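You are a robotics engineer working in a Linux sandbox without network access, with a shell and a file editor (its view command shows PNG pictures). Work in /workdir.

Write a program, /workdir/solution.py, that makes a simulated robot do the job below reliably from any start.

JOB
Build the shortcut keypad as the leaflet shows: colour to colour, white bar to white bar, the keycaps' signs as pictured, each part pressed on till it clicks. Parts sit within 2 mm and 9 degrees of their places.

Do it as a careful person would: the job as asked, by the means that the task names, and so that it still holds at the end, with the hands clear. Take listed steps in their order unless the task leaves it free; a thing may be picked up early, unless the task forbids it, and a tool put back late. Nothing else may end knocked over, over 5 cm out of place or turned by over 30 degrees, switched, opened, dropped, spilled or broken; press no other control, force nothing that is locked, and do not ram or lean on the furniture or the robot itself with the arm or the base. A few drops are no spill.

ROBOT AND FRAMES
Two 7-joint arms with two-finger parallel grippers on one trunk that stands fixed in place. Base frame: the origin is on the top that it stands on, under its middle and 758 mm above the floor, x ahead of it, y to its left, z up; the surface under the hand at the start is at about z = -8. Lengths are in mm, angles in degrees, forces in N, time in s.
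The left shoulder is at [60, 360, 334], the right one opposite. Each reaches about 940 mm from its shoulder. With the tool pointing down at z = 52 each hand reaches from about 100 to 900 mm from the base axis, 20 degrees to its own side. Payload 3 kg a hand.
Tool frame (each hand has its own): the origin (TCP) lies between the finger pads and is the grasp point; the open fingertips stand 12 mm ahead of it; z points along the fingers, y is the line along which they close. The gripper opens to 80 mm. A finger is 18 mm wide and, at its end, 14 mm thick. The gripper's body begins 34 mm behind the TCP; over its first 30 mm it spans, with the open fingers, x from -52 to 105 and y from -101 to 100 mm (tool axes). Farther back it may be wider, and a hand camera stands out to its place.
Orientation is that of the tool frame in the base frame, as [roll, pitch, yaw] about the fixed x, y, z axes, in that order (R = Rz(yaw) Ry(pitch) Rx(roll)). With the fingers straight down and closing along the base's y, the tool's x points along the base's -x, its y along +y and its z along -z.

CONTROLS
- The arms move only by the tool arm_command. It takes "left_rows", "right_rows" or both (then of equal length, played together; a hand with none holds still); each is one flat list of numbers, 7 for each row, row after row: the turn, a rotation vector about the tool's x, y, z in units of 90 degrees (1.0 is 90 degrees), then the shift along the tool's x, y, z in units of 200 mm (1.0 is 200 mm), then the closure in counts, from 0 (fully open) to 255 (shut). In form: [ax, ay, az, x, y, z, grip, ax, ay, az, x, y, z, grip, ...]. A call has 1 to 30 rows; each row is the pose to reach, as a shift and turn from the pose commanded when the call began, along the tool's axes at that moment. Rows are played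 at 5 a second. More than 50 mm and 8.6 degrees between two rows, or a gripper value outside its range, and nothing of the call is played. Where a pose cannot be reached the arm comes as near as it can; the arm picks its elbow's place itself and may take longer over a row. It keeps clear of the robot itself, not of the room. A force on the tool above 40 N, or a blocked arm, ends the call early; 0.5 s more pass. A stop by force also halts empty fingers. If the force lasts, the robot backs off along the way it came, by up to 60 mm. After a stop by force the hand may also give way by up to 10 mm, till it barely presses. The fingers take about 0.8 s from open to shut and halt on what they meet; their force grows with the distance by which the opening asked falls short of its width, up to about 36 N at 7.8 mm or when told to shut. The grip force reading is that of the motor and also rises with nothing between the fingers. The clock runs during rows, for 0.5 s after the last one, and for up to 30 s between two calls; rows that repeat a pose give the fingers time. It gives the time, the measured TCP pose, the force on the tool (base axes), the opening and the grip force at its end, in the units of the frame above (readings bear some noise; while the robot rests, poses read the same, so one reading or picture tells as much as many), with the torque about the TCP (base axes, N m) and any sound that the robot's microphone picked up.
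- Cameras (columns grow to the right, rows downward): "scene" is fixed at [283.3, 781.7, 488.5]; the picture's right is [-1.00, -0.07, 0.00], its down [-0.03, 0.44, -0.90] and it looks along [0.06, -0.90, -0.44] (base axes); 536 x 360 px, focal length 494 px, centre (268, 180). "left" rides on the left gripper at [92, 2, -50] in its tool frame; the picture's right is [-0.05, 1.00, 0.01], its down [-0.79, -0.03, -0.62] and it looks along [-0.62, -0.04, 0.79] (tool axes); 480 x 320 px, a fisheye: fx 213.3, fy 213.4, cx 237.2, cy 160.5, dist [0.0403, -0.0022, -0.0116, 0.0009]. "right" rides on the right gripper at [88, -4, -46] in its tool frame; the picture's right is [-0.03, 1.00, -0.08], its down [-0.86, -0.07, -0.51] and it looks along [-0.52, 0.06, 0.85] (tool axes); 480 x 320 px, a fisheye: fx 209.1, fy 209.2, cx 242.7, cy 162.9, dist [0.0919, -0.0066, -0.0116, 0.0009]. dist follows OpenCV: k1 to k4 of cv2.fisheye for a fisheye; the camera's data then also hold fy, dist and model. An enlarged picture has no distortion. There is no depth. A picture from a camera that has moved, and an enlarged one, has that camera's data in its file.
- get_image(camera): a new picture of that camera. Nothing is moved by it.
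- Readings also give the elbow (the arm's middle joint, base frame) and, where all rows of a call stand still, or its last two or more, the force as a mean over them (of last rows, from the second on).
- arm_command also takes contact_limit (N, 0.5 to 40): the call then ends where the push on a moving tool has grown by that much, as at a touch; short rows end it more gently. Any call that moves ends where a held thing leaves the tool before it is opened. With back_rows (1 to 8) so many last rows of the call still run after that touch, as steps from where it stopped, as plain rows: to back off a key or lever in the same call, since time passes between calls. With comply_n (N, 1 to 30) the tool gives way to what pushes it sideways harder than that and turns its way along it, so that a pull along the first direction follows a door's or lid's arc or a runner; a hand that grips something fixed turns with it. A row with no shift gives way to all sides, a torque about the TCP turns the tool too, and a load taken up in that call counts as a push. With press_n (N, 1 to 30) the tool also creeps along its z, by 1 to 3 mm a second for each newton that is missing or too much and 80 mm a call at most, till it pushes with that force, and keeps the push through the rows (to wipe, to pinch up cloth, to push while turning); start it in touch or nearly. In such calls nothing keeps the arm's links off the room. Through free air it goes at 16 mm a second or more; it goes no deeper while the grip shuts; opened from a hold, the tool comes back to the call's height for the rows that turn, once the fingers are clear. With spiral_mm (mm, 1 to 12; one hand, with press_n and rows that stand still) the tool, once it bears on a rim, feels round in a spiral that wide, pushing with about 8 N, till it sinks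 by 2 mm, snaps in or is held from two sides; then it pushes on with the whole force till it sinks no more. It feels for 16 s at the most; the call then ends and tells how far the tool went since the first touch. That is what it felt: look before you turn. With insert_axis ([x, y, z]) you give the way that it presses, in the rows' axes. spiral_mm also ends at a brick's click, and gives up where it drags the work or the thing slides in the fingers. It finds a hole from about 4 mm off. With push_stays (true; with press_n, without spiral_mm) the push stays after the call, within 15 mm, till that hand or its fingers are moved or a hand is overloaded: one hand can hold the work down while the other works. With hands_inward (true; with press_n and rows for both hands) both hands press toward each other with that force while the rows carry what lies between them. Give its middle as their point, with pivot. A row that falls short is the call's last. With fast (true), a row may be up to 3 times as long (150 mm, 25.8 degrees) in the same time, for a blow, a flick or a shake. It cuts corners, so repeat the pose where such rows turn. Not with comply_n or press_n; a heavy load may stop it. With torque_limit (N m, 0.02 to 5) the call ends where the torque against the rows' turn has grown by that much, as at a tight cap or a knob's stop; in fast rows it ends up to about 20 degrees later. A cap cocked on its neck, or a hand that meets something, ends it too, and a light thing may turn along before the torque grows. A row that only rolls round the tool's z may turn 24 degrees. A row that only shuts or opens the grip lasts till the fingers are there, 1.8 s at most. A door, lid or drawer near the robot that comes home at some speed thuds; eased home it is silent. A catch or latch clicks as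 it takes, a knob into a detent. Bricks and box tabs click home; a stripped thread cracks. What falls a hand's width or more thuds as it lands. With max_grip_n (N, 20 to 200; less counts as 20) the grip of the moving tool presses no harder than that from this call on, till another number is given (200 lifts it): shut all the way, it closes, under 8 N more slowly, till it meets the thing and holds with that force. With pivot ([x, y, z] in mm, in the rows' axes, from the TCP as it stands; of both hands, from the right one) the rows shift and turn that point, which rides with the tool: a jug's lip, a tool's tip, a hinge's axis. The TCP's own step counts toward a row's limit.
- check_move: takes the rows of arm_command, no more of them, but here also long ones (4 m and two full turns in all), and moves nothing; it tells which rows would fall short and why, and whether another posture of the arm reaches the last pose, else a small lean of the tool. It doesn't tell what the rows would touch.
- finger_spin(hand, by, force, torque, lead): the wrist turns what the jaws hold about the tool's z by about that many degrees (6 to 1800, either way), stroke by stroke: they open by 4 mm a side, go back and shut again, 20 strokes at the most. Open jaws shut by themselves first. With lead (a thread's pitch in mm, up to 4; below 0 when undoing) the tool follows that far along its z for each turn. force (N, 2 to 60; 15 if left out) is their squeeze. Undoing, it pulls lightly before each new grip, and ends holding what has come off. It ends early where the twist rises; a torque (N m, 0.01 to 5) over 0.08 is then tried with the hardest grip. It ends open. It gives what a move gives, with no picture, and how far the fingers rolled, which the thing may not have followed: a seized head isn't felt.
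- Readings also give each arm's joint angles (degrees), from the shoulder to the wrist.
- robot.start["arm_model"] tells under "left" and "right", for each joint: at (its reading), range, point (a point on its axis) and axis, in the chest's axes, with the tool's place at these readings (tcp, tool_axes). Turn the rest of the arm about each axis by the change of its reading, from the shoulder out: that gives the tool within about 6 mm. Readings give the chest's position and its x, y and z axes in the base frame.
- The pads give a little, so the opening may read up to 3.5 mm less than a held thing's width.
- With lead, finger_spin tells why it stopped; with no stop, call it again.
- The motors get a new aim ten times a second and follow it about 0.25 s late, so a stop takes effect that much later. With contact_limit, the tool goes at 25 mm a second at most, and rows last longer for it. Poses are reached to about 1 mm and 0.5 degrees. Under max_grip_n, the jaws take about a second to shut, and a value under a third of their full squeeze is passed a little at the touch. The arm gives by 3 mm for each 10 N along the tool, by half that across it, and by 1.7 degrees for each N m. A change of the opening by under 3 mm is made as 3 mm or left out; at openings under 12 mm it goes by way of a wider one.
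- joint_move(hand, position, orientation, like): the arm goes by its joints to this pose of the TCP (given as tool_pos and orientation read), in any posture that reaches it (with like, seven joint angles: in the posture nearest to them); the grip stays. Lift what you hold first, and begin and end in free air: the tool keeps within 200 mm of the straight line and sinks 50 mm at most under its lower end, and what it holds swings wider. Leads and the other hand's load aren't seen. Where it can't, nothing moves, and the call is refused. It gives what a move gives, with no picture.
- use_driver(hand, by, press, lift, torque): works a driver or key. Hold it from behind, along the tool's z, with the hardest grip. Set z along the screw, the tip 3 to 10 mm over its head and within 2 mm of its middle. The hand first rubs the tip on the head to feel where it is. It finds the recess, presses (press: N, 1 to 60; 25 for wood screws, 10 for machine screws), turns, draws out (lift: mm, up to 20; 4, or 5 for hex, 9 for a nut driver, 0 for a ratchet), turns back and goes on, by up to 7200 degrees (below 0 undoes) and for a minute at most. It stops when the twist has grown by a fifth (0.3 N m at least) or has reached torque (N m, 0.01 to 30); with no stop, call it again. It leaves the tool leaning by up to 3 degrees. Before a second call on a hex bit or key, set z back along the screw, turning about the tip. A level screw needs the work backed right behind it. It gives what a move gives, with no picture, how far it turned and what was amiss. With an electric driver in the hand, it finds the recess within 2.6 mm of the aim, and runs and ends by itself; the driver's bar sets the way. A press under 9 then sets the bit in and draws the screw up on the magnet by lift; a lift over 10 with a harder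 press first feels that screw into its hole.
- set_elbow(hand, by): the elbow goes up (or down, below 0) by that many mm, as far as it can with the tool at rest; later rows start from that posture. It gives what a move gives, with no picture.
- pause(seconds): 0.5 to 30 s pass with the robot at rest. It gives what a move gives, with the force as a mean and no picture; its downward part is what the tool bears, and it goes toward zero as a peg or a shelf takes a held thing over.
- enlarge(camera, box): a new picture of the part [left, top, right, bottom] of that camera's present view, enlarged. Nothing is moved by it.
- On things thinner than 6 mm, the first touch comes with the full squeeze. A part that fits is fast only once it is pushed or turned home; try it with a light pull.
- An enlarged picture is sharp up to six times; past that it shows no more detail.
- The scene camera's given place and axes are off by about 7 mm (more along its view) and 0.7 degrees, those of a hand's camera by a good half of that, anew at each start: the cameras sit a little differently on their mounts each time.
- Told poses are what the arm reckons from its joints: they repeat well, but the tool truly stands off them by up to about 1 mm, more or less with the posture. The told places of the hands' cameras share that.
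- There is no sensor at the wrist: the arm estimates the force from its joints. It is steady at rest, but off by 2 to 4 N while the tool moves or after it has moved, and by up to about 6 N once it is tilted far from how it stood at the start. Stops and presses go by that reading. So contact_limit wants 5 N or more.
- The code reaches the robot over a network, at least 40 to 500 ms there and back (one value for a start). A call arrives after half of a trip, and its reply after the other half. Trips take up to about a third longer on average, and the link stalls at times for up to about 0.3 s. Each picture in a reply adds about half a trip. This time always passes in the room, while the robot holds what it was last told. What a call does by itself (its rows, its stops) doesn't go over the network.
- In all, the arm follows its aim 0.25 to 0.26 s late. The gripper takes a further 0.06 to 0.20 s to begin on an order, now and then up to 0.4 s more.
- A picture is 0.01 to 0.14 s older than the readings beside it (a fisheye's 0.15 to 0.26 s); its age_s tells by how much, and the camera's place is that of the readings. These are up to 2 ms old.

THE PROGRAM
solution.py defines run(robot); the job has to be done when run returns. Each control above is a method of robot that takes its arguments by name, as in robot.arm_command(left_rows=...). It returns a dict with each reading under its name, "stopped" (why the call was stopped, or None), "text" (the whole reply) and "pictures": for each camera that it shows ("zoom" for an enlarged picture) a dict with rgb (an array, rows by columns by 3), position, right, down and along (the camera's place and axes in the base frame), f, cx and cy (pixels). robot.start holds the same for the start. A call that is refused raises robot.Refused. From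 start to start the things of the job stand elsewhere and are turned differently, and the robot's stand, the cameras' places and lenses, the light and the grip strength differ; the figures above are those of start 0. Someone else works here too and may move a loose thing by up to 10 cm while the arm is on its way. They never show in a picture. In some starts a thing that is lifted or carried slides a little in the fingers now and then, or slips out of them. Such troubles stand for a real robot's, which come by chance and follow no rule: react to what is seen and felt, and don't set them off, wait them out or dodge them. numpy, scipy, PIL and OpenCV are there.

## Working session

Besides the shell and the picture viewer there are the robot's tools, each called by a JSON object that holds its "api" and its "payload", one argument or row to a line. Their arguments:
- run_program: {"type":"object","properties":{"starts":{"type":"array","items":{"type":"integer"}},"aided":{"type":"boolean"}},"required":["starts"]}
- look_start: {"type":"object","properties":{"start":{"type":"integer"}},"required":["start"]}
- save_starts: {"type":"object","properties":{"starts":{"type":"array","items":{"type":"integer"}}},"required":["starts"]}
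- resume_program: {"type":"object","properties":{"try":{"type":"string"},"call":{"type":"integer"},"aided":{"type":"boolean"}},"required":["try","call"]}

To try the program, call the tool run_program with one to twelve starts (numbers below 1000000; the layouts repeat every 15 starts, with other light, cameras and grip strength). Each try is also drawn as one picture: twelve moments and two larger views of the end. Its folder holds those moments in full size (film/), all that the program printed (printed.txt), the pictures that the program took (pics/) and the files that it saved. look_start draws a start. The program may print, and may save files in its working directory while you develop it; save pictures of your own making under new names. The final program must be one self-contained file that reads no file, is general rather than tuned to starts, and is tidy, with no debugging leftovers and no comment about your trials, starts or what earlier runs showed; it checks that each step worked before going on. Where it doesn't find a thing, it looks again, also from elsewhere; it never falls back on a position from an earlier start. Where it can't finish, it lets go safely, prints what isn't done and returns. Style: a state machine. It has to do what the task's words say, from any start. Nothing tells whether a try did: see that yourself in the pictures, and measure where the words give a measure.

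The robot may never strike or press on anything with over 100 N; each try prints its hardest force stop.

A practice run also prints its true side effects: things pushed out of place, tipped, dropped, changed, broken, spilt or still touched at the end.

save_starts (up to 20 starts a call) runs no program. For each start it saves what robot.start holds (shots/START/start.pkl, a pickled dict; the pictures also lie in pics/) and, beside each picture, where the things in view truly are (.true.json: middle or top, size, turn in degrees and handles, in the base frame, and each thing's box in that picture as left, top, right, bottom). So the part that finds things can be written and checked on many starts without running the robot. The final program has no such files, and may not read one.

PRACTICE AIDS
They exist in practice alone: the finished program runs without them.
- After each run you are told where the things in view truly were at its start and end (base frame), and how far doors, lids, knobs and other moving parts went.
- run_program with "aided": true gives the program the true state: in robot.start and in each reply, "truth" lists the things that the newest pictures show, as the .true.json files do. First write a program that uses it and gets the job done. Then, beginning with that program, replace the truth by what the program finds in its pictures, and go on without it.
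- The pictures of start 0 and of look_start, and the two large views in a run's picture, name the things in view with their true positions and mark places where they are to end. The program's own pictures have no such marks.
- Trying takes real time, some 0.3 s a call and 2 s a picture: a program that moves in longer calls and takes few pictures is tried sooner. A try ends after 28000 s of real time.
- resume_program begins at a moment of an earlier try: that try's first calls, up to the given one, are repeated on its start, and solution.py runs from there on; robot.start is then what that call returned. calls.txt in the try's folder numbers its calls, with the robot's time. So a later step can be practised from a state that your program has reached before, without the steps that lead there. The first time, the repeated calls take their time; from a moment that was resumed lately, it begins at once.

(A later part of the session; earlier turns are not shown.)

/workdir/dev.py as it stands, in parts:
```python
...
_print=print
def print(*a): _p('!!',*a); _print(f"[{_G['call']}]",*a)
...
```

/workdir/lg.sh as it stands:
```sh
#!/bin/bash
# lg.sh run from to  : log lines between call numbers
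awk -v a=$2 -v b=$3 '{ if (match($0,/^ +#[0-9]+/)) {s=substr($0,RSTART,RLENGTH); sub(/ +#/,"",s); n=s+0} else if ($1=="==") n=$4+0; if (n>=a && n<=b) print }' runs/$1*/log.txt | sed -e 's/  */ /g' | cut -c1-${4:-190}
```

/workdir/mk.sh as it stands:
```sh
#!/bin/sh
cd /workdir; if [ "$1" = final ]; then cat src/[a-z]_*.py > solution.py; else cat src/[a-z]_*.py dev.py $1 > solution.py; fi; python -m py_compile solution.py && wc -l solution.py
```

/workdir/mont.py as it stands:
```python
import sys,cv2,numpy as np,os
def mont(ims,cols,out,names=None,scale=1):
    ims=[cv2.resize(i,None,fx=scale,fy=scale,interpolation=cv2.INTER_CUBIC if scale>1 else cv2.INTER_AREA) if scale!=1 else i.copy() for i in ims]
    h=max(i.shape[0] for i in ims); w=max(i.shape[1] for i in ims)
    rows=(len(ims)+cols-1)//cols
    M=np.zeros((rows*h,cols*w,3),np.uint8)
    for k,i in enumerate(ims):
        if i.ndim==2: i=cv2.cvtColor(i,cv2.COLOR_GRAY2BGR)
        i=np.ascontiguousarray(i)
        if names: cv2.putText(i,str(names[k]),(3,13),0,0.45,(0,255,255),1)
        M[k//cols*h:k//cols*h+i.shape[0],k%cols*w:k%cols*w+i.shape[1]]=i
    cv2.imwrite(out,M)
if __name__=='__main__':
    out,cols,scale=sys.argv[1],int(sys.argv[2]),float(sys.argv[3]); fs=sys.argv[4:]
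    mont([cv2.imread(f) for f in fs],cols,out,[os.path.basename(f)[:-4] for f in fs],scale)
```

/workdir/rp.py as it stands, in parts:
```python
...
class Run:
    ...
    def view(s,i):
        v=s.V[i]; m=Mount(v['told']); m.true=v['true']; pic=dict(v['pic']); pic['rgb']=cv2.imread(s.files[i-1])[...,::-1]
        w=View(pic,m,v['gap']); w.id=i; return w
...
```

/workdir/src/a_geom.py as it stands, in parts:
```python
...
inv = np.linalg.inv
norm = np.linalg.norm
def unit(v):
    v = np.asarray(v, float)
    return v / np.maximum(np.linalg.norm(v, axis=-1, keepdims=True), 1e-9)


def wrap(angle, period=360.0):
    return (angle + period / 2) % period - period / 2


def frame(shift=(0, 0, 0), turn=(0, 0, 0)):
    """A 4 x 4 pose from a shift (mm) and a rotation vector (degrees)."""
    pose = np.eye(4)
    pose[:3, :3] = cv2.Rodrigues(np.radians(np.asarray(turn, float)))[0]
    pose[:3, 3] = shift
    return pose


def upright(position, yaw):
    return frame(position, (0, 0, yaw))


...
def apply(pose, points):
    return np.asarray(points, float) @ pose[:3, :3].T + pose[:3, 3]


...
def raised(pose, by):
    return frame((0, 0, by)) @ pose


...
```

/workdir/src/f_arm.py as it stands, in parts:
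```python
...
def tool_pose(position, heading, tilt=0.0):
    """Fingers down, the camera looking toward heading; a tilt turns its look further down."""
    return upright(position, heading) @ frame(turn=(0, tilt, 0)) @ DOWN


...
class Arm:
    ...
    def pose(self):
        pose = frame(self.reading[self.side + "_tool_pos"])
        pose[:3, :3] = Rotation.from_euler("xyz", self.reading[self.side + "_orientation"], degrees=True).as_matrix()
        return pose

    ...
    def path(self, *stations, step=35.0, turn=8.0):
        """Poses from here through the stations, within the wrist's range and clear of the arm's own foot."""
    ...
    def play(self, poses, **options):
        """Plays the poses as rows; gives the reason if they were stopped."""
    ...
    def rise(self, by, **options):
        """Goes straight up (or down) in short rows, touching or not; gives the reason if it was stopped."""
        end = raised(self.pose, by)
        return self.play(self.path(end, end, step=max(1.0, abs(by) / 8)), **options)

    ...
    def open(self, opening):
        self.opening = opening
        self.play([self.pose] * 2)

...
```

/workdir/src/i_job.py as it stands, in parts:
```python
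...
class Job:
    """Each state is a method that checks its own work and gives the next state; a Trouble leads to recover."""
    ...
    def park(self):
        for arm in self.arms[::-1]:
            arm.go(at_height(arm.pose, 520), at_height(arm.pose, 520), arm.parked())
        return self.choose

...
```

{"api": "run_program", "payload": {
  "starts": [19,21,17,22],
  "aided": true
}}

```text
start 19: the program ran to its end; ended at 1138 s after 711 calls; force stops 0; side effects: none; picture: runs/027_start19/film.png
truly, at the start (base frame, mm): keypad case middle [246.0, 77.0, 16.0], turned -30.0 degrees; red key switch middle [337.0, -120.0, 30.0], turned 121.0 degrees; red keycap middle [229.0, -126.0, 28.0], turned -67.0 degrees; green key switch middle [242.0, -164.0, 30.0], turned -176.0 degrees; green keycap middle [241.0, -203.0, 28.0], turned -124.0 degrees; yellow key switch middle [279.0, -119.0, 30.0], turned -158.0 degrees; yellow keycap middle [322.0, -154.0, 28.0], turned 65.0 degrees; blue key switch middle [322.0, -210.0, 30.0], turned -85.0 degrees; blue keycap middle [269.0, -72.0, 28.0], turned 61.0 degrees; orange key switch middle [336.0, -86.0, 30.0], turned 22.0 degrees; orange keycap middle [273.0, -157.0, 28.0], turned -115.0 degrees; purple key switch middle [274.0, -213.0, 30.0], turned 179.0 degrees; purple keycap middle [226.0, -74.0, 28.0], turned -91.0 degrees; volume knob middle [217.0, -259.0, 31.0], turned 32.0 degrees; volume knob middle [301.0, -244.0, 31.0], turned 48.0 degrees; display middle [346.0, -249.0, 30.0], turned 92.0 degrees
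truly, at the end (base frame, mm): keypad case middle [246.0, 77.0, 16.0], turned -30.0 degrees; red key switch middle [337.0, -120.0, 30.0], turned 121.0 degrees; red keycap middle [229.0, -126.0, 28.0], turned -67.0 degrees; green key switch middle [242.0, -165.0, 30.0], turned -176.0 degrees; green keycap middle [241.0, -203.0, 28.0], turned -124.0 degrees; yellow key switch middle [279.0, -119.0, 30.0], turned -158.0 degrees; yellow keycap middle [322.0, -154.0, 28.0], turned 65.0 degrees; blue key switch middle [329.0, -209.0, 30.0], turned -84.0 degrees; blue keycap middle [266.0, -82.0, 28.0], turned 60.0 degrees; orange key switch middle [336.0, -86.0, 30.0], turned 22.0 degrees; orange keycap middle [273.0, -157.0, 28.0], turned -115.0 degrees; purple key switch middle [274.0, -213.0, 30.0], turned 179.0 degrees; purple keycap middle [226.0, -74.0, 28.0], turned -91.0 degrees; volume knob middle [217.0, -259.0, 31.0], turned 32.0 degrees; volume knob middle [301.0, -245.0, 31.0], turned 48.0 degrees; display middle [346.0, -249.0, 30.0], turned 92.0 degrees
blue keycap gap 16.2 force 20.3 up [0.5 1.7 3.1] n 45
1 t49 1.6+2.5 g14.9>14.0 d[ -1.2  -5.2 -13.2] tilt 0  stopped in row 3 (left hand): the held thing left the tool; 
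3 t74 1.3+3.1 g14.7>8.0 d[  1.2  -2.1 -15. ] tilt 0  stopped in row 3 (left hand): the held thing left the tool; 
10 t179 1.6+1.8 g15.1>13.8 d[ -0.7  -0.5 -15.1] tilt 0  stopped in row 3 (left hand): the held thing left the tool; 
13 t219 1.4+1.8 g15.1>14.0 d[ -0.1  -0.2 -16.8] tilt 0  stopped in row 3 (left hand): the held thing left the tool; 
20 t327 1.6+0.4 g16.0>14.8 d[-0.3  0.8 -2.4] tilt 5  
24 t391 1.6+1.6 g15.7>15.7 d[1.  0.  0.4] tilt 0  
29 t472 2.0+0.0 g16.0>16.0 d[ 2.  -0.2  0.9] tilt 0  
35 t568 1.6+0.2 g16.1>16.1 d[-0.1  1.6  0.2] tilt 0  
42 t681 1.7+2.3 g14.8>14.8 d[-0.2  0.9  0.3] tilt 0  
blue key switch gap 14.0 force 20.5 up [0.1 0.1 0.2] n 25

start 21: the program crashed; ended at 119 s after 77 calls; force stops 1, the hardest at 138 N; side effects: none; picture: runs/027_start21/film.png
truly, at the start (base frame, mm): keypad case middle [278.0, 112.0, 10.0], turned -169.0 degrees; red key switch middle [207.0, -164.0, 24.0], turned 147.0 degrees; red keycap middle [289.0, -127.0, 22.0], turned 156.0 degrees; green key switch middle [238.0, -135.0, 24.0], turned -64.0 degrees; green keycap middle [264.0, -181.0, 22.0], turned 44.0 degrees; yellow key switch middle [204.0, -96.0, 24.0], turned 79.0 degrees; yellow keycap middle [312.0, -205.0, 22.0], turned 29.0 degrees; blue key switch middle [258.0, -93.0, 24.0], turned 157.0 degrees; blue keycap middle [306.0, -171.0, 22.0], turned -61.0 degrees; orange key switch middle [207.0, -223.0, 24.0], turned 145.0 degrees; orange keycap middle [263.0, -227.0, 22.0], turned 95.0 degrees; purple key switch middle [202.0, -132.0, 24.0], turned 29.0 degrees; purple keycap middle [288.0, -73.0, 22.0], turned 102.0 degrees; volume knob middle [201.0, -257.0, 24.0], turned -30.0 degrees; volume knob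 middle [269.0, -259.0, 24.0], turned -159.0 degrees; display middle [319.0, -252.0, 24.0], turned 104.0 degrees
truly, at the end (base frame, mm): 
Traceback (most recent call last):
  File "solution.py", line 1599, in run
    _print(t['name'],'gap',g0,'force',np.median(fs),'up',np.round(np.percentile(ups,[50,90,100]),1),'n',k+1); _print('\n'.join(o))
           ~^^^^^^^^
TypeError: 'NoneType' object is not subscriptable

start 17: the program ran to its end; ended at 687 s after 374 calls; force stops 1, the hardest at 40 N; side effects: none; picture: runs/027_start17/film.png
truly, at the start (base frame, mm): keypad case middle [318.0, 139.0, 8.0], turned 113.0 degrees; red key switch middle [266.0, -127.0, 23.0], turned 80.0 degrees; red keycap middle [347.0, -78.0, 21.0], turned -24.0 degrees; green key switch middle [348.0, -38.0, 23.0], turned 23.0 degrees; green keycap middle [240.0, -27.0, 21.0], turned 101.0 degrees; yellow key switch middle [285.0, 1.0, 23.0], turned 1.0 degrees; yellow keycap middle [288.0, -159.0, 21.0], turned -83.0 degrees; blue key switch middle [241.0, 17.0, 23.0], turned 83.0 degrees; blue keycap middle [250.0, -71.0, 21.0], turned 130.0 degrees; orange key switch middle [348.0, 5.0, 23.0], turned -41.0 degrees; orange keycap middle [230.0, -125.0, 21.0], turned -90.0 degrees; purple key switch middle [285.0, -50.0, 23.0], turned -157.0 degrees; purple keycap middle [297.0, -94.0, 21.0], turned 147.0 degrees; volume knob middle [325.0, -134.0, 23.0], turned -13.0 degrees; volume knob middle [231.0, -161.0, 23.0], turned -87.0 degrees; display middle [332.0, -177.0, 22.0], turned 86.0 degrees
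truly, at the end (base frame, mm): keypad case middle [318.0, 139.0, 8.0], turned 113.0 degrees; red key switch middle [266.0, -127.0, 23.0], turned 80.0 degrees; red keycap middle [347.0, -78.0, 21.0], turned -24.0 degrees; green key switch middle [348.0, -38.0, 23.0], turned 23.0 degrees; green keycap middle [240.0, -27.0, 21.0], turned 101.0 degrees; yellow key switch middle [286.0, 8.0, 23.0], turned 2.0 degrees; yellow keycap middle [288.0, -159.0, 21.0], turned -83.0 degrees; blue key switch middle [241.0, 17.0, 23.0], turned 83.0 degrees; blue keycap middle [250.0, -71.0, 21.0], turned 130.0 degrees; orange key switch middle [348.0, 5.0, 23.0], turned -41.0 degrees; orange keycap middle [230.0, -125.0, 21.0], turned -90.0 degrees; purple key switch middle [285.0, -50.0, 23.0], turned -157.0 degrees; purple keycap middle [256.0, -102.0, 23.0], turned 175.0 degrees; volume knob middle [325.0, -134.0, 23.0], turned -13.0 degrees; volume knob middle [231.0, -161.0, 23.0], turned -87.0 degrees; display middle [332.0, -177.0, 22.0], turned 86.0 degrees
purple keycap gap 15.8 force 17.0 up [0.9 1.4 2.5] n 11
1 t56 0.9+0.9 g15.8>12.9 d[  0.5  -0.8 -24.7] tilt 0  stopped in row 4 (left hand): the held thing left the tool; 
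6 t140 1.6+2.5 g23.5>13.9 d[  1.1   1.1 -16.2] tilt 0 stopped in row 2 (left hand): the force on the tool passed its limit at 40 N (the readings stopped in row 3 (left hand): the held thing left the tool; 
10 t206 1.0+1.2 g15.8>13.8 d[-40.  -81.9 -25.6] tilt 98  stopped in row 3 (left hand): the held thing left the tool; 
{'name': 'purple keycap', 'centre': [256.0, -102.0, 23.0], 'size': [17.0, 17.0, 11.0], 'yaw': 175.0, 'tilt': 98, 'foot_top_z': [14.0, 32.0]}
yellow key switch gap 13.8 force 16.9 up [0.1 0.2 0.3] n 25
20 t602 5.9+0.3 g13.8>13.8 d[-0.5  2.3 -0.4] tilt 0  
23 t657 6.9+0.1 g13.8>13.8 d[-0.3  1.8 -1. ] tilt 0

start 22: the program ran to its end; ended at 366 s after 214 calls; force stops 0; side effects: kp switch0 is still touched; picture: runs/027_start22/film.png
truly, at the start (base frame, mm): keypad case middle [237.0, 97.0, 14.0], turned -164.0 degrees; red key switch middle [325.0, -141.0, 29.0], turned 19.0 degrees; red keycap middle [306.0, -51.0, 27.0], turned -160.0 degrees; green key switch middle [187.0, -86.0, 29.0], turned 179.0 degrees; green keycap middle [267.0, -27.0, 27.0], turned 56.0 degrees; yellow key switch middle [271.0, -149.0, 29.0], turned 28.0 degrees; yellow keycap middle [238.0, -58.0, 27.0], turned 161.0 degrees; blue key switch middle [219.0, -169.0, 29.0], turned 103.0 degrees; blue keycap middle [198.0, -127.0, 27.0], turned 10.0 degrees; orange key switch middle [295.0, -106.0, 29.0], turned 35.0 degrees; orange keycap middle [175.0, -25.0, 27.0], turned 11.0 degrees; purple key switch middle [230.0, -23.0, 29.0], turned 45.0 degrees; purple keycap middle [255.0, -118.0, 27.0], turned -92.0 degrees; volume knob middle [215.0, -208.0, 29.0], turned -33.0 degrees; volume knob middle [262.0, -191.0, 29.0], turned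 -165.0 degrees; display middle [307.0, -188.0, 28.0], turned 104.0 degrees
truly, at the end (base frame, mm): 
red keycap gap 15.0 force 17.65 up [0.7 1.5 1.7] n 20
0 t35 1.6+1.7 g15.0>14.0 d[  0.   -1.5 -15.4] tilt 0  stopped in row 3 (left hand): the held thing left the tool; 
1 t44 1.3+0.6 g16.0>14.0 d[  0.4  -0.2 -17.7] tilt 0  stopped in row 3 (left hand): the held thing left the tool; 
2 t57 0.8+0.8 g16.0>13.8 d[-0.7  2.5 -7.6] tilt 6  stopped in row 11 (left hand): the held thing left the tool;
3 t66 1.2+1.5 g15.8>14.8 d[ 0.8 -1.9 -8.1] tilt 0  stopped in row 3 (left hand): the held thing left the tool; 
4 t78 0.5+0.7 g16.2>16.2 d[-0.1  0.1  0.5] tilt 1  
5 t96 1.7+0.5 g16.0>16.0 d[-0.6 -0.4 -0.2] tilt 0  
6 t113 1.3+0.4 g16.0>16.0 d[ 0.4 -0.6 -0.7] tilt 0  
7 t130 0.6+0.3 g16.2>16.2 d[0.4 0.  0.2] tilt 1  
8 t148 0.8+0.9 g16.0>16.0 d[0.4 0.5 0. ] tilt 0  
9 t166 0.3+1.4 g16.0>16.0 d[-0.2  0.7  0.2] tilt 0  
10 t183 1.0+0.0 g16.2>16.0 d[ 0.2 -0.5 -0.9] tilt 2  
11 t200 0.9+0.7 g16.0>16.0 d[ 1.3  0.  -0.1] tilt 0  
12 t218 0.8+0.8 g16.0>16.0 d[ 0.6 -0.4  0.1] tilt 0  
13 t235 0.9+0.1 g16.2>16.2 d[-1.   0.7 -0.6] tilt 0  
14 t253 0.0+1.6 g16.0>16.0 d[ 0.7 -0.1  0.5] tilt 0  
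15 t270 0.6+1.3 g16.0>16.0 d[-0.1  0.5 -0.1] tilt 0  
16 t287 0.8+0.6 g16.0>16.0 d[0.1 0.4 0.1] tilt 1  
17 t305 0.6+0.5 g16.2>16.2 d[-0.6  0.1  0.3] tilt 1  
18 t322 0.5+0.5 g16.2>16.2 d[-0.9  1.2  0.3] tilt 2  
19 t339 1.2+0.9 g16.0>13.8 dNone tilt None  stopped in row 6 (left hand): the held thing left the tool; 
red key switch gap 14.0 force 17.0 up [0.1 0.1 0.1] n 1
0 t363 6.3+0.1 g14.0>14.0 dNone tilt None
```

```bash
cd /workdir && cat > x2.py <<'E'
def run(robot):
    j=Job(robot); j.park(); a=j.arms[0]; rng=np.random.default_rng(1)
    def go(*p,**k): return a.play(a.path(*p,p[-1],**k))
    go(tool_pose((300,0,450),0)); a.reading=robot.set_elbow(hand='left',by=300)
    go(tool_pose((260,-130,300),0,25)); a.reading=robot.set_elbow(hand='left',by=300)
    def truth():
        T=robot.get_image(camera='left')['truth']
        T=T['things'] if isinstance(T,dict) and 'things' in T else T
        return [t for t in T if any(w in t['name'] for w in('switch','keycap','knob','display'))]
    PP=truth(); P=sorted(PP,key=lambda t:-sorted(norm(np.subtract(t['centre'],o['centre'])) for o in PP)[1])
    C=[t for t in P if 'keycap' in t['name'] and t['centre'][0]>190]
    for t,(off,tilt,ask,n) in zip(C,((45,0,17.8,18),(37,0,17.8,18),(0,12,14.2,12))):
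        o=[]; gs=[]; ups=[]; fs=[]; name=t['name']; tip=1.2+9*np.sin(np.radians(tilt))
        def tp(z):
            x,y,_=t['centre']; h=wrap(t['yaw']+off,90)
            return upright((x,y,z+12*np.cos(np.radians(tilt))-12),h)@frame((-8*bool(tilt)+12*np.sin(np.radians(tilt)),0,0))@tool_pose((0,0,0),0,tilt)
        foot=t['foot_top_z'][0]
        a.opening=31; go(tp(foot+50)); go(tp(foot+30))
        if off==45: a.rise(-14,contact_limit=6); a.rise(foot+10-a.pose[2,3]); z0=a.pose[2,3]; a.rise(22)
        for k in range(n):
            go(tp(z0+18)); a.rise(z0+tip+rng.uniform(-.4,.4)-a.pose[2,3],contact_limit=6); z=a.pose[2,3]
            if z>z0+tip+2: o.append(f'{k} blocked'); break
            a.opening=ask
            s1=a.play([a.pose]*2); z1=a.pose[2,3]; g=a.gap; fs.append(a.reading['left_gripper_force']); ups.append(z1-z); gs.append(g)
            p=a.pose; s2=go(raised(p,25),step=12); s2=s2 or go(frame((0,150,30))@p,raised(p,25)); g2=a.gap
            u=next((u for u in truth() if u['name']==name),None)
            d=None if u is None else np.subtract(u['centre'],a.pose[:3,3])-np.subtract(t['centre'],p[:3,3])
            if s1 or s2 or abs(g2-g)>.35 or z1-z>.6 or u is None or abs(d).max()>2 or u['tilt']>2 or abs(wrap(u['yaw']-t['yaw']))>2:
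                o.append(f"{k} {z-z0:.1f}{z1-z:+.1f} g{g}>{g2} d{d} tilt {u and u['tilt']} yaw {u and wrap(u['yaw']-t['yaw'])} {(s1 or '')[30:90]} {(s2 or '')[8:50]}")
            if u is None: break
            if s2 or abs(d[2])>10:
                a.open(31); go(raised(p,30)); t=next((u for u in truth() if u['name']==name),None)
                if t is None or t['tilt']>5 or abs(t['foot_top_z'][0]-foot)>1: break
                continue
            go(raised(p,7)); a.rise(-7,contact_limit=6); a.open(31); a.rise(18); t=next((u for u in truth() if u['name']==name),t)
        _print(off,tilt,'gap',gs and np.median(gs),'force',fs and np.median(fs),'up',ups and np.round(np.percentile(ups,[50,90,100]),1),'n',k+1); _print('\n'.join(o[:6]),len(o))
        a.open(31); a.rise(30)
E
./mk.sh x2.py
```

```text
1604 solution.py
```

{"api": "run_program", "payload": {
  "starts": [19,17,22],
  "aided": true
}}

```text
start 19: the program ran to its end; ended at 691 s after 464 calls; force stops 0; side effects: none; picture: runs/028_start19/film.png
truly, at the start (base frame, mm): keypad case middle [246.0, 77.0, 16.0], turned -30.0 degrees; red key switch middle [337.0, -120.0, 30.0], turned 121.0 degrees; red keycap middle [229.0, -126.0, 28.0], turned -67.0 degrees; green key switch middle [242.0, -164.0, 30.0], turned -176.0 degrees; green keycap middle [241.0, -203.0, 28.0], turned -124.0 degrees; yellow key switch middle [279.0, -119.0, 30.0], turned -158.0 degrees; yellow keycap middle [322.0, -154.0, 28.0], turned 65.0 degrees; blue key switch middle [322.0, -210.0, 30.0], turned -85.0 degrees; blue keycap middle [269.0, -72.0, 28.0], turned 61.0 degrees; orange key switch middle [336.0, -86.0, 30.0], turned 22.0 degrees; orange keycap middle [273.0, -157.0, 28.0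], turned -115.0 degrees; purple key switch middle [274.0, -213.0, 30.0], turned 179.0 degrees; purple keycap middle [226.0, -74.0, 28.0], turned -91.0 degrees; volume knob middle [217.0, -259.0, 31.0], turned 32.0 degrees; volume knob middle [301.0, -244.0, 31.0], turned 48.0 degrees; display middle [346.0, -249.0, 30.0], turned 92.0 degrees
truly, at the end (base frame, mm): keypad case middle [246.0, 77.0, 16.0], turned -30.0 degrees; red key switch middle [337.0, -121.0, 30.0], turned 121.0 degrees; red keycap middle [231.0, -127.0, 28.0], turned -67.0 degrees; green key switch middle [243.0, -166.0, 30.0], turned -176.0 degrees; green keycap middle [242.0, -204.0, 28.0], turned -124.0 degrees; yellow key switch middle [280.0, -120.0, 30.0], turned -158.0 degrees; blue key switch middle [323.0, -211.0, 30.0], turned -85.0 degrees; blue keycap middle [274.0, -73.0, 28.0], turned 61.0 degrees; orange key switch middle [337.0, -87.0, 30.0], turned 22.0 degrees; orange keycap middle [274.0, -158.0, 28.0], turned -115.0 degrees; purple key switch middle [275.0, -214.0, 30.0], turned 179.0 degrees; purple keycap middle [227.0, -73.0, 28.0], turned -86.0 degrees; volume knob middle [218.0, -260.0, 31.0], turned 32.0 degrees; volume knob middle [302.0, -246.0, 31.0], turned 48.0 degrees; display middle [347.0, -250.0, 30.0], turned 92.0 degrees; keypad parts board middle [287.0, -167.0, 14.0], turned -95.0 degrees
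45 0 gap 22.75 force 24.95 up [0.  0.  0.9] n 18
5 0.5+0.0 g23.0>23.0 d[ 0.  -0.6  2.1] tilt 4 yaw 0.0  
11 0.3+0.9 g22.7>22.7 d[-0.1 -0.8  0.3] tilt 0 yaw 0.0   2
37 0 gap 22.45 force 24.45 up [0.  0.  0.1] n 18
 0
0 12 gap 15.75 force 20.35 up [0.  0.1 0.1] n 5
4 blocked 1

start 17: the program ran to its end; ended at 957 s after 550 calls; force stops 0; side effects: none; picture: runs/028_start17/film.png
truly, at the start (base frame, mm): keypad case middle [318.0, 139.0, 8.0], turned 113.0 degrees; red key switch middle [266.0, -127.0, 23.0], turned 80.0 degrees; red keycap middle [347.0, -78.0, 21.0], turned -24.0 degrees; green key switch middle [348.0, -38.0, 23.0], turned 23.0 degrees; green keycap middle [240.0, -27.0, 21.0], turned 101.0 degrees; yellow key switch middle [285.0, 1.0, 23.0], turned 1.0 degrees; yellow keycap middle [288.0, -159.0, 21.0], turned -83.0 degrees; blue key switch middle [241.0, 17.0, 23.0], turned 83.0 degrees; blue keycap middle [250.0, -71.0, 21.0], turned 130.0 degrees; orange key switch middle [348.0, 5.0, 23.0], turned -41.0 degrees; orange keycap middle [230.0, -125.0, 21.0], turned -90.0 degrees; purple key switch middle [285.0, -50.0, 23.0], turned -157.0 degrees; purple keycap middle [297.0, -94.0, 21.0], turned 147.0 degrees; volume knob middle [325.0, -134.0, 23.0], turned -13.0 degrees; volume knob middle [231.0, -161.0, 23.0], turned -87.0 degrees; display middle [332.0, -177.0, 22.0], turned 86.0 degrees
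truly, at the end (base frame, mm): keypad case middle [318.0, 139.0, 8.0], turned 113.0 degrees; red key switch middle [266.0, -127.0, 23.0], turned 80.0 degrees; red keycap middle [347.0, -78.0, 21.0], turned -24.0 degrees; green key switch middle [348.0, -38.0, 23.0], turned 23.0 degrees; yellow key switch middle [285.0, 1.0, 23.0], turned 1.0 degrees; yellow keycap middle [288.0, -159.0, 21.0], turned -83.0 degrees; blue key switch middle [241.0, 17.0, 23.0], turned 83.0 degrees; blue keycap middle [248.0, -70.0, 21.0], turned 130.0 degrees; orange key switch middle [348.0, 5.0, 23.0], turned -41.0 degrees; orange keycap middle [230.0, -125.0, 21.0], turned -90.0 degrees; purple key switch middle [285.0, -50.0, 23.0], turned -157.0 degrees; purple keycap middle [300.0, -89.0, 21.0], turned 148.0 degrees; volume knob middle [325.0, -134.0, 23.0], turned -13.0 degrees; volume knob middle [231.0, -161.0, 23.0], turned -87.0 degrees; display middle [332.0, -177.0, 22.0], turned 86.0 degrees; keypad parts board middle [286.0, -89.0, 7.0], turned -94.0 degrees
45 0 gap 22.35 force 19.35 up [0.  0.1 0.1] n 18
0 1.4+0.1 g22.4>22.4 d[0.  0.1 0.6] tilt 4 yaw 0.0  
10 1.4+0.1 g22.4>22.4 d[ 0.  -0.6  2.6] tilt 13 yaw 1.0   2
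37 0 gap 22.3 force 18.0 up [0.  0.1 0.1] n 18
9 1.0+0.0 g22.3>21.4 d[-0.6  1.1 -1.1] tilt 0 yaw 7.0  
12 0.8+0.0 g22.4>21.9 d[-0.1  0.5 -1.4] tilt 5 yaw 3.0  
17 1.9+0.0 g21.9>21.6 d[-0.4  0.3 -0.6] tilt 0 yaw 4.0   3
0 12 gap 15.5 force 17.55 up [0. 0. 0.] n 12
 0

start 22: the program ran to its end; ended at 893 s after 550 calls; force stops 0; side effects: none; picture: runs/028_start22/film.png
truly, at the start (base frame, mm): keypad case middle [237.0, 97.0, 14.0], turned -164.0 degrees; red key switch middle [325.0, -141.0, 29.0], turned 19.0 degrees; red keycap middle [306.0, -51.0, 27.0], turned -160.0 degrees; green key switch middle [187.0, -86.0, 29.0], turned 179.0 degrees; green keycap middle [267.0, -27.0, 27.0], turned 56.0 degrees; yellow key switch middle [271.0, -149.0, 29.0], turned 28.0 degrees; yellow keycap middle [238.0, -58.0, 27.0], turned 161.0 degrees; blue key switch middle [219.0, -169.0, 29.0], turned 103.0 degrees; blue keycap middle [198.0, -127.0, 27.0], turned 10.0 degrees; orange key switch middle [295.0, -106.0, 29.0], turned 35.0 degrees; orange keycap middle [175.0, -25.0, 27.0], turned 11.0 degrees; purple key switch middle [230.0, -23.0, 29.0], turned 45.0 degrees; purple keycap middle [255.0, -118.0, 27.0], turned -92.0 degrees; volume knob middle [215.0, -208.0, 29.0], turned -33.0 degrees; volume knob middle [262.0, -191.0, 29.0], turned -165.0 degrees; display middle [307.0, -188.0, 28.0], turned 104.0 degrees
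truly, at the end (base frame, mm): keypad case middle [237.0, 97.0, 14.0], turned -164.0 degrees; red key switch middle [325.0, -141.0, 29.0], turned 19.0 degrees; red keycap middle [311.0, -47.0, 27.0], turned -160.0 degrees; green key switch middle [187.0, -86.0, 29.0], turned 179.0 degrees; green keycap middle [269.0, -25.0, 27.0], turned 56.0 degrees; yellow key switch middle [271.0, -149.0, 29.0], turned 28.0 degrees; yellow keycap middle [238.0, -58.0, 27.0], turned 161.0 degrees; blue key switch middle [219.0, -169.0, 29.0], turned 103.0 degrees; blue keycap middle [199.0, -128.0, 27.0], turned 18.0 degrees; orange key switch middle [295.0, -106.0, 29.0], turned 35.0 degrees; orange keycap middle [175.0, -25.0, 27.0], turned 11.0 degrees; purple key switch middle [230.0, -23.0, 29.0], turned 45.0 degrees; purple keycap middle [255.0, -118.0, 27.0], turned -92.0 degrees; volume knob middle [215.0, -208.0, 29.0], turned -33.0 degrees; volume knob middle [262.0, -191.0, 29.0], turned -165.0 degrees; display middle [307.0, -188.0, 28.0], turned 104.0 degrees
45 0 gap 22.8 force 17.65 up [0.  0.  0.1] n 18
4 1.3+0.0 g22.8>21.5 d[-0.1  0.6 -1.7] tilt 0 yaw 0.0   1
37 0 gap 22.5 force 17.85 up [0.  0.  0.5] n 18
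4 1.0+0.0 g22.5>22.0 d[ 0.5  0.1 -0.8] tilt 0 yaw 4.0  
10 1.1+0.0 g22.8>22.8 d[0.5 0.2 0.2] tilt 3 yaw 0.0   2
0 12 gap 15.8 force 17.65 up [0.  0.  0.2] n 12
8 3.4-0.1 g15.5>14.8 d[ 0.   0.  -2.2] tilt 2 yaw 1.0   1
```

```bash
cd /workdir && ./lg.sh 023_start19 486 500 150 | grep -E "orange keycap q|!!" | head; grep -E "find v.* knob q=0.[5-9]" runs/023_start19/log.txt | sed -e 's/  */ /g' | cut -c1-70| head -12; ls runs/023_start19/o14[0-5]* runs/023_start19/o16[5-9]*; python - <<'E'
exec(open('rp.py').read())
R=Run('023_start19'); k=0
ids=sorted({e['view'] for e in R.log if e['name']=='knob' and e['q']>.5 and e['state']=='survey'})[:3]
ids+= [e['view'] for e in R.log if e['name']=='orange keycap' and e['state']=='approach'][:2]
ids+= [e['view'] for e in R.log if e['name']=='display' and e['state']=='approach'][:2]+[186]
import os
os.system('rm -f v/t*.jpg')
for i in ids:
    v=R.view(i); cv2.imwrite(f'v/t{k:02d}_{i}.jpg',cv2.convertScaleAbs(v.rgb[...,::-1].copy(),alpha=min(2.5,100/v.rgb.mean()))); k+=1
E
python mont.py v/a.jpg 4 0.6 v/t*.jpg
```

```text
 find v140 orange keycap q=0.89 [ 272.8 -157.02 24.13][ 0. -0. 65.2] d [ 0.19 0.62 -1.15][-0. -0. 0.1] hue 0.00
 find v141 orange keycap q=0.37 [ 272.02 -158.06 21.75][ 0. -0. 64.5] d [-1.27 0.27 -2.38][ 0. -0. -0.8] hue 0.00
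!! Setback in approach: the orange keycap is not where it was
 find v143 orange keycap q=0.26 [456.38 -40.6 23.68][ 0. 0. -9.4] d [-0.05 -0.19 -0.02][ 0. 0. -9.4] hue 0.36
 find v144 orange keycap q=0.79 [ 272.96 -157.49 23.78][ 0. 0. 65.4] d [6.53 0.91 0.08][ 0. 0. 65.4] hue 0.01
 find v145 orange keycap q=0.25 [ 429.48 -182.79 24.59][-0. 0. -6.6] d [7.05 1.62 0.89][-0. 0. -6.6] hue 0.29
 find v146 orange keycap q=0.31 [ 225.24 -245.45 24.16][ 0. 0. 67.2] d [ 0.8 -1.04 0.46][ 0. 0. 67.2] hue 0.01
 find v20 knob q=0.57 [ 217.69 -258.96 24.31][-0. 0. 0.] d [-1.42 -2.2
 find v20 knob q=0.57 [ 217.69 -258.96 24.31][-0. 0. 0.] d [-1.42 -2.2
 find v30 knob q=0.64 [ 217.63 -258.76 22.67][-0. 0. 0.] d [ 0.02 -2.2
 find v34 knob q=0.50 [ 466.7 -235.1 23.59][-0. 0. 0.] d [-2.91 5.39 -
 find v163 knob q=0.84 [ 216.91 -259.06 23.19][-0. 0. 0.] d [-0.78 -0.
 find v164 knob q=0.93 [ 216.88 -258.84 22.95][-0. 0. 0.] d [-0.03 0.2
 find v179 knob q=0.53 [ 301.4 -245.41 24.3 ][-0. 0. 0.] d [3.49 0.94 
 find v186 knob q=0.80 [ 300.92 -244.01 23.33][-0. 0. -0.] d [-0.48 1.
 find v187 knob q=0.80 [ 300.77 -243.93 22.94][-0. 0. -0.] d [-0.15 0.
 find v188 knob q=0.74 [ 300.9 -244.29 23.58][-0. -0. -0.] d [ 0.13 -0
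 find v189 knob q=0.87 [ 300.91 -243.75 22.84][-0. -0. -0.] d [ 0.01 0
 find v190 knob q=0.72 [ 300.73 -244.01 23.37][-0. -0. 0.] d [-0.18 -0
runs/023_start19/o140_approach_orange_keycap.jpg
runs/023_start19/o141_approach_orange_keycap.jpg
runs/023_start19/o165_carry_case.jpg
runs/023_start19/o166_carry_knob.jpg
runs/023_start19/o167_align_case.jpg
runs/023_start19/o168_align_knob.jpg
runs/023_start19/o169_check_case.jpg
```

View /workdir/v/a.jpg

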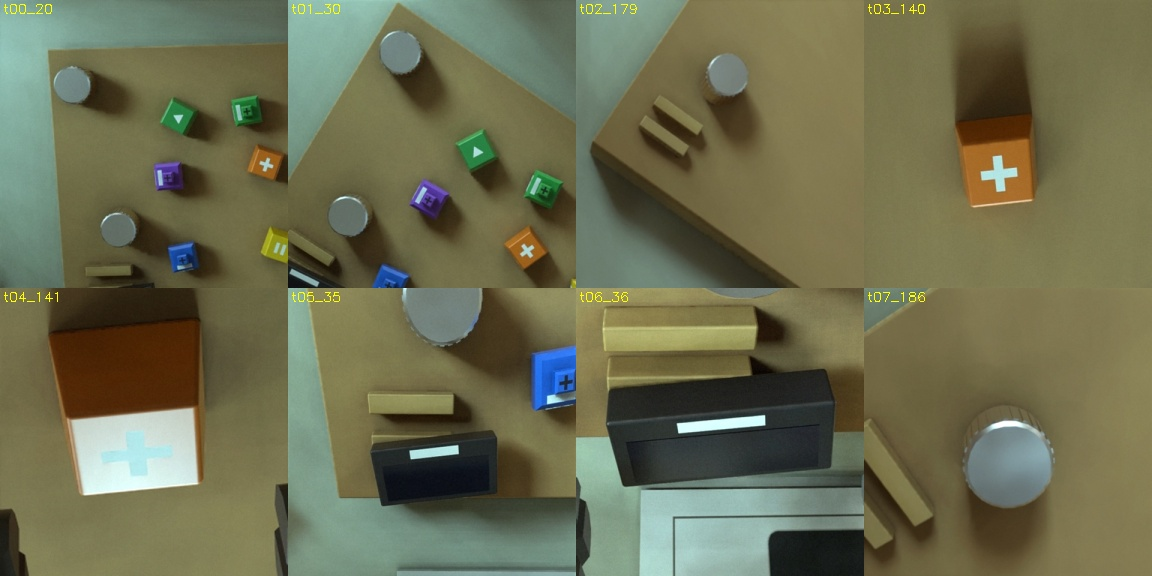

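```bash
cd /workdir && cat > k1.py <<'E'
exec(open('rp.py').read())
from scipy.optimize import minimize
s=pickle.load(open('shots/3/start.pkl','rb')); m=s['arm_model']['right']
P,A,q0,Rg=(np.array(m[k],float) for k in('point','axis','at','range'))
T0=frame(m['tcp']); T0[:3,:3]=np.array(m['tool_axes']).T
print(apply(inv(T0),P).round(1))
def fk(q):
    M=np.eye(4)
    for p,a,d in zip(P,A,q-q0): M=M@frame(p)@frame(turn=unit(a)*d)@frame(-p)
    return M@T0
S=P[1]
for tilt,az in((0,0),(12,0),(12,45),(12,-45),(12,90),(12,-90),(20,0)):
  o=[]
  for z in(25,45,60,90,127,200):
    best=[]
    for sg in(1,-1):
        zz=np.array([-np.sin(np.radians(tilt))*np.cos(np.radians(az)),-np.sin(np.radians(tilt))*np.sin(np.radians(az)),-np.cos(np.radians(tilt))])
        def con(q): T=fk(q); return np.r_[T[1,3]-S[1],T[2,3]+334-z,200*(T[:2,2]-zz[:2])]
        r=minimize(lambda q:fk(q)[0,3]-S[0],np.array([-58*sg,-62,93*sg,170,90*sg,62,0]),constraints=dict(type='eq',fun=con),bounds=[tuple(b) if i!=5 else (35,179) for i,b in enumerate(Rg)],method='SLSQP',options=dict(eps=1e-4))
        T=fk(r.x); best.append(f'{r.fun:.0f}({norm(apply(T,(0,0,-246))-S):.0f})')
    o.append(f'z{z}: '+'/'.join(best))
  print(tilt,az,*o)
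E
python k1.py
```

```text
[[ 272.2  105.2  -29.5]
 [ 272.2  105.2  -29.5]
 [ 518.7   86.  -226.4]
 [ 469.5   55.4 -285. ]
 [  87.8    4.9 -207. ]
 [  87.8    4.9 -207. ]
 [   0.     0.1 -100. ]]
0 0 z25: 202(212)/202(212) z45: 223(227)/223(227) z60: 236(237)/236(238) z90: 252(252)/252(252) z127: 258(261)/258(261) z200: 243(268)/243(268)
12 0 z25: 183(244)/183(244) z45: 197(253)/197(253) z60: 204(258)/204(258) z90: 211(263)/211(263) z127: 211(265)/211(265) z200: 193(267)/193(267)
12 45 z25: 188(237)/188(237) z45: 206(249)/206(249) z60: 214(255)/214(255) z90: 223(261)/223(261) z127: 224(265)/223(264) z200: 210(270)/203(264)
12 -45 z25: 188(237)/188(237) z45: 206(249)/206(249) z60: 214(255)/214(255) z90: 223(261)/223(261) z127: 223(264)/224(265) z200: 203(264)/210(271)
12 90 z25: 199(217)/199(217) z45: 220(231)/220(231) z60: 234(241)/234(242) z90: 249(254)/249(254) z127: 255(262)/254(262) z200: 244(271)/236(264)
12 -90 z25: 199(217)/200(217) z45: 220(231)/220(231) z60: 234(241)/234(241) z90: 249(254)/249(254) z127: 254(262)/255(262) z200: 236(264)/244(271)
20 0 z25: 158(255)/158(255) z45: 169(260)/169(260) z60: 175(262)/175(262) z90: 179(264)/179(264) z127: 179(264)/179(264) z200: 161(264)/161(264)
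```

```bash
cd /workdir && cat t6.py; wc -l pm.py m2.py; sed -n 1,40p m2.py | cut -c1-200
```

```text
# re-settle logged fits, summarise agreement
exec(open('rp.py').read())
from collections import defaultdict
S=defaultdict(list)
for d in sys.argv[1:]:
    R=Run(d); best={}
    for e in R.log:
        k=(e['view'],e['name'])
        if e['state']=='survey' and e['q']<.45: continue
        if k not in best or e['q']>best[k]['q']: best[k]=e
    for e in best.values():
        b,t=R.bench(e); v=R.view(e['view'])
        p,q=b.settle(v,t,e['pose'],(1,1,.03 if t is b.case else 1,.1,.1,1),(.5,.4,.4))
        S[e['state'],e['name'].split()[-1]].append((e['q'],q,norm((p-e['pose'])[:3,3])))
for k,v in sorted(S.items()):
    v=np.array(v); print(k,len(v),'old',v[:,0].min().round(2),v[:,0].mean().round(2),'new',v[:,1].min().round(2),v[:,1].mean().round(2),'moved',v[:,2].mean().round(2))
  65 pm.py
  25 m2.py
  90 total
from pm import *
import functools,time
D=pickle.load(open('views13.pkl','rb')); told=np.eye(4); told[:3,:3]=D['R']; told[:3,3]=D['t']; M=Mount(told)
M.true,S=pickle.load(open('cal13.pkl','rb'))
def VS(tag): return [View(v['pic'],M,v['gap']) for v in D['V'] if v['tag']==tag]
out=[]; P=functools.partial
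for tag,b,names in [('yellow key switch',P(switch,'yellow'),'w z0 z1 w2 z2 sw z3 sw2 z4 cs ct bw bh by pw fw f0 f1 fo ze'),('green keycap',P(cap,'green'),'w0 w1 h ze t0 t1 t2'),('volume knob2',knob,'r
   ('red keycap',P(cap,'red'),'sq'),('yellow keycap',P(cap,'yellow'),'pw ph px'),('blue keycap',P(cap,'blue'),'ml mw'),('orange keycap',P(cap,'orange'),'ml mw'),('purple keycap',P(cap,'purple'),'cr')]
    V=VS(tag); t=D['T'][tag]; g=upright([*t['centre'][:2],17.3],t['yaw'])@scaled(S); sh=b()
    p=inv(V[0].camera)@g; sc,_,d=search(V[0],sh,[p],4,.3)[0]; g[:3,3]=V[0].on_level(V[0].project(g[:3,3]+[0,0,10])+d,27.3)-[0,0,10]
    po=lambda x:[inv(frame(x[4+3*i:7+3*i])@v.camera)@g@upright(x[:3],x[3]) for i,v in enumerate(V)]
    sp=np.r_[2,2,.5 if len(V)>1 and tag!='display' else .02,3,[.15]*3*len(V)]
    print(tag,sc); x=measure(V,b,names.split(),po,0*sp,sp,out); print('   ',(g@upright(x[:3],x[3]))[:3,3],t['centre'],x[3:])
mont(out[:12],4,'v/a.png')
out=[]
for v in VS('fingers'):
    im=cv2.resize(v.rgb[...,::-1],None,fx=1.6,fy=1.6)
    for sg in (-1,1):
        for y0,y1 in ((0,8.5),(8.5,14)):
            C=np.array([[x,sg*(v.gap/2+y),z] for x in(-9,9) for y in (y0,y1) for z in(-6,12)]); U=(v.pixels(apply(inv(M.true),C))+.5)*1.6
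            for i in range(8):
                for j in (1,2,4):
                    if i^j>i: cv2.line(im,tuple(U[i].astype(int).tolist()),tuple(U[i^j].astype(int).tolist()),(0,255,0),1)
    out.append(im[::-1,::-1])
mont(out,2,'v/b.png')
```

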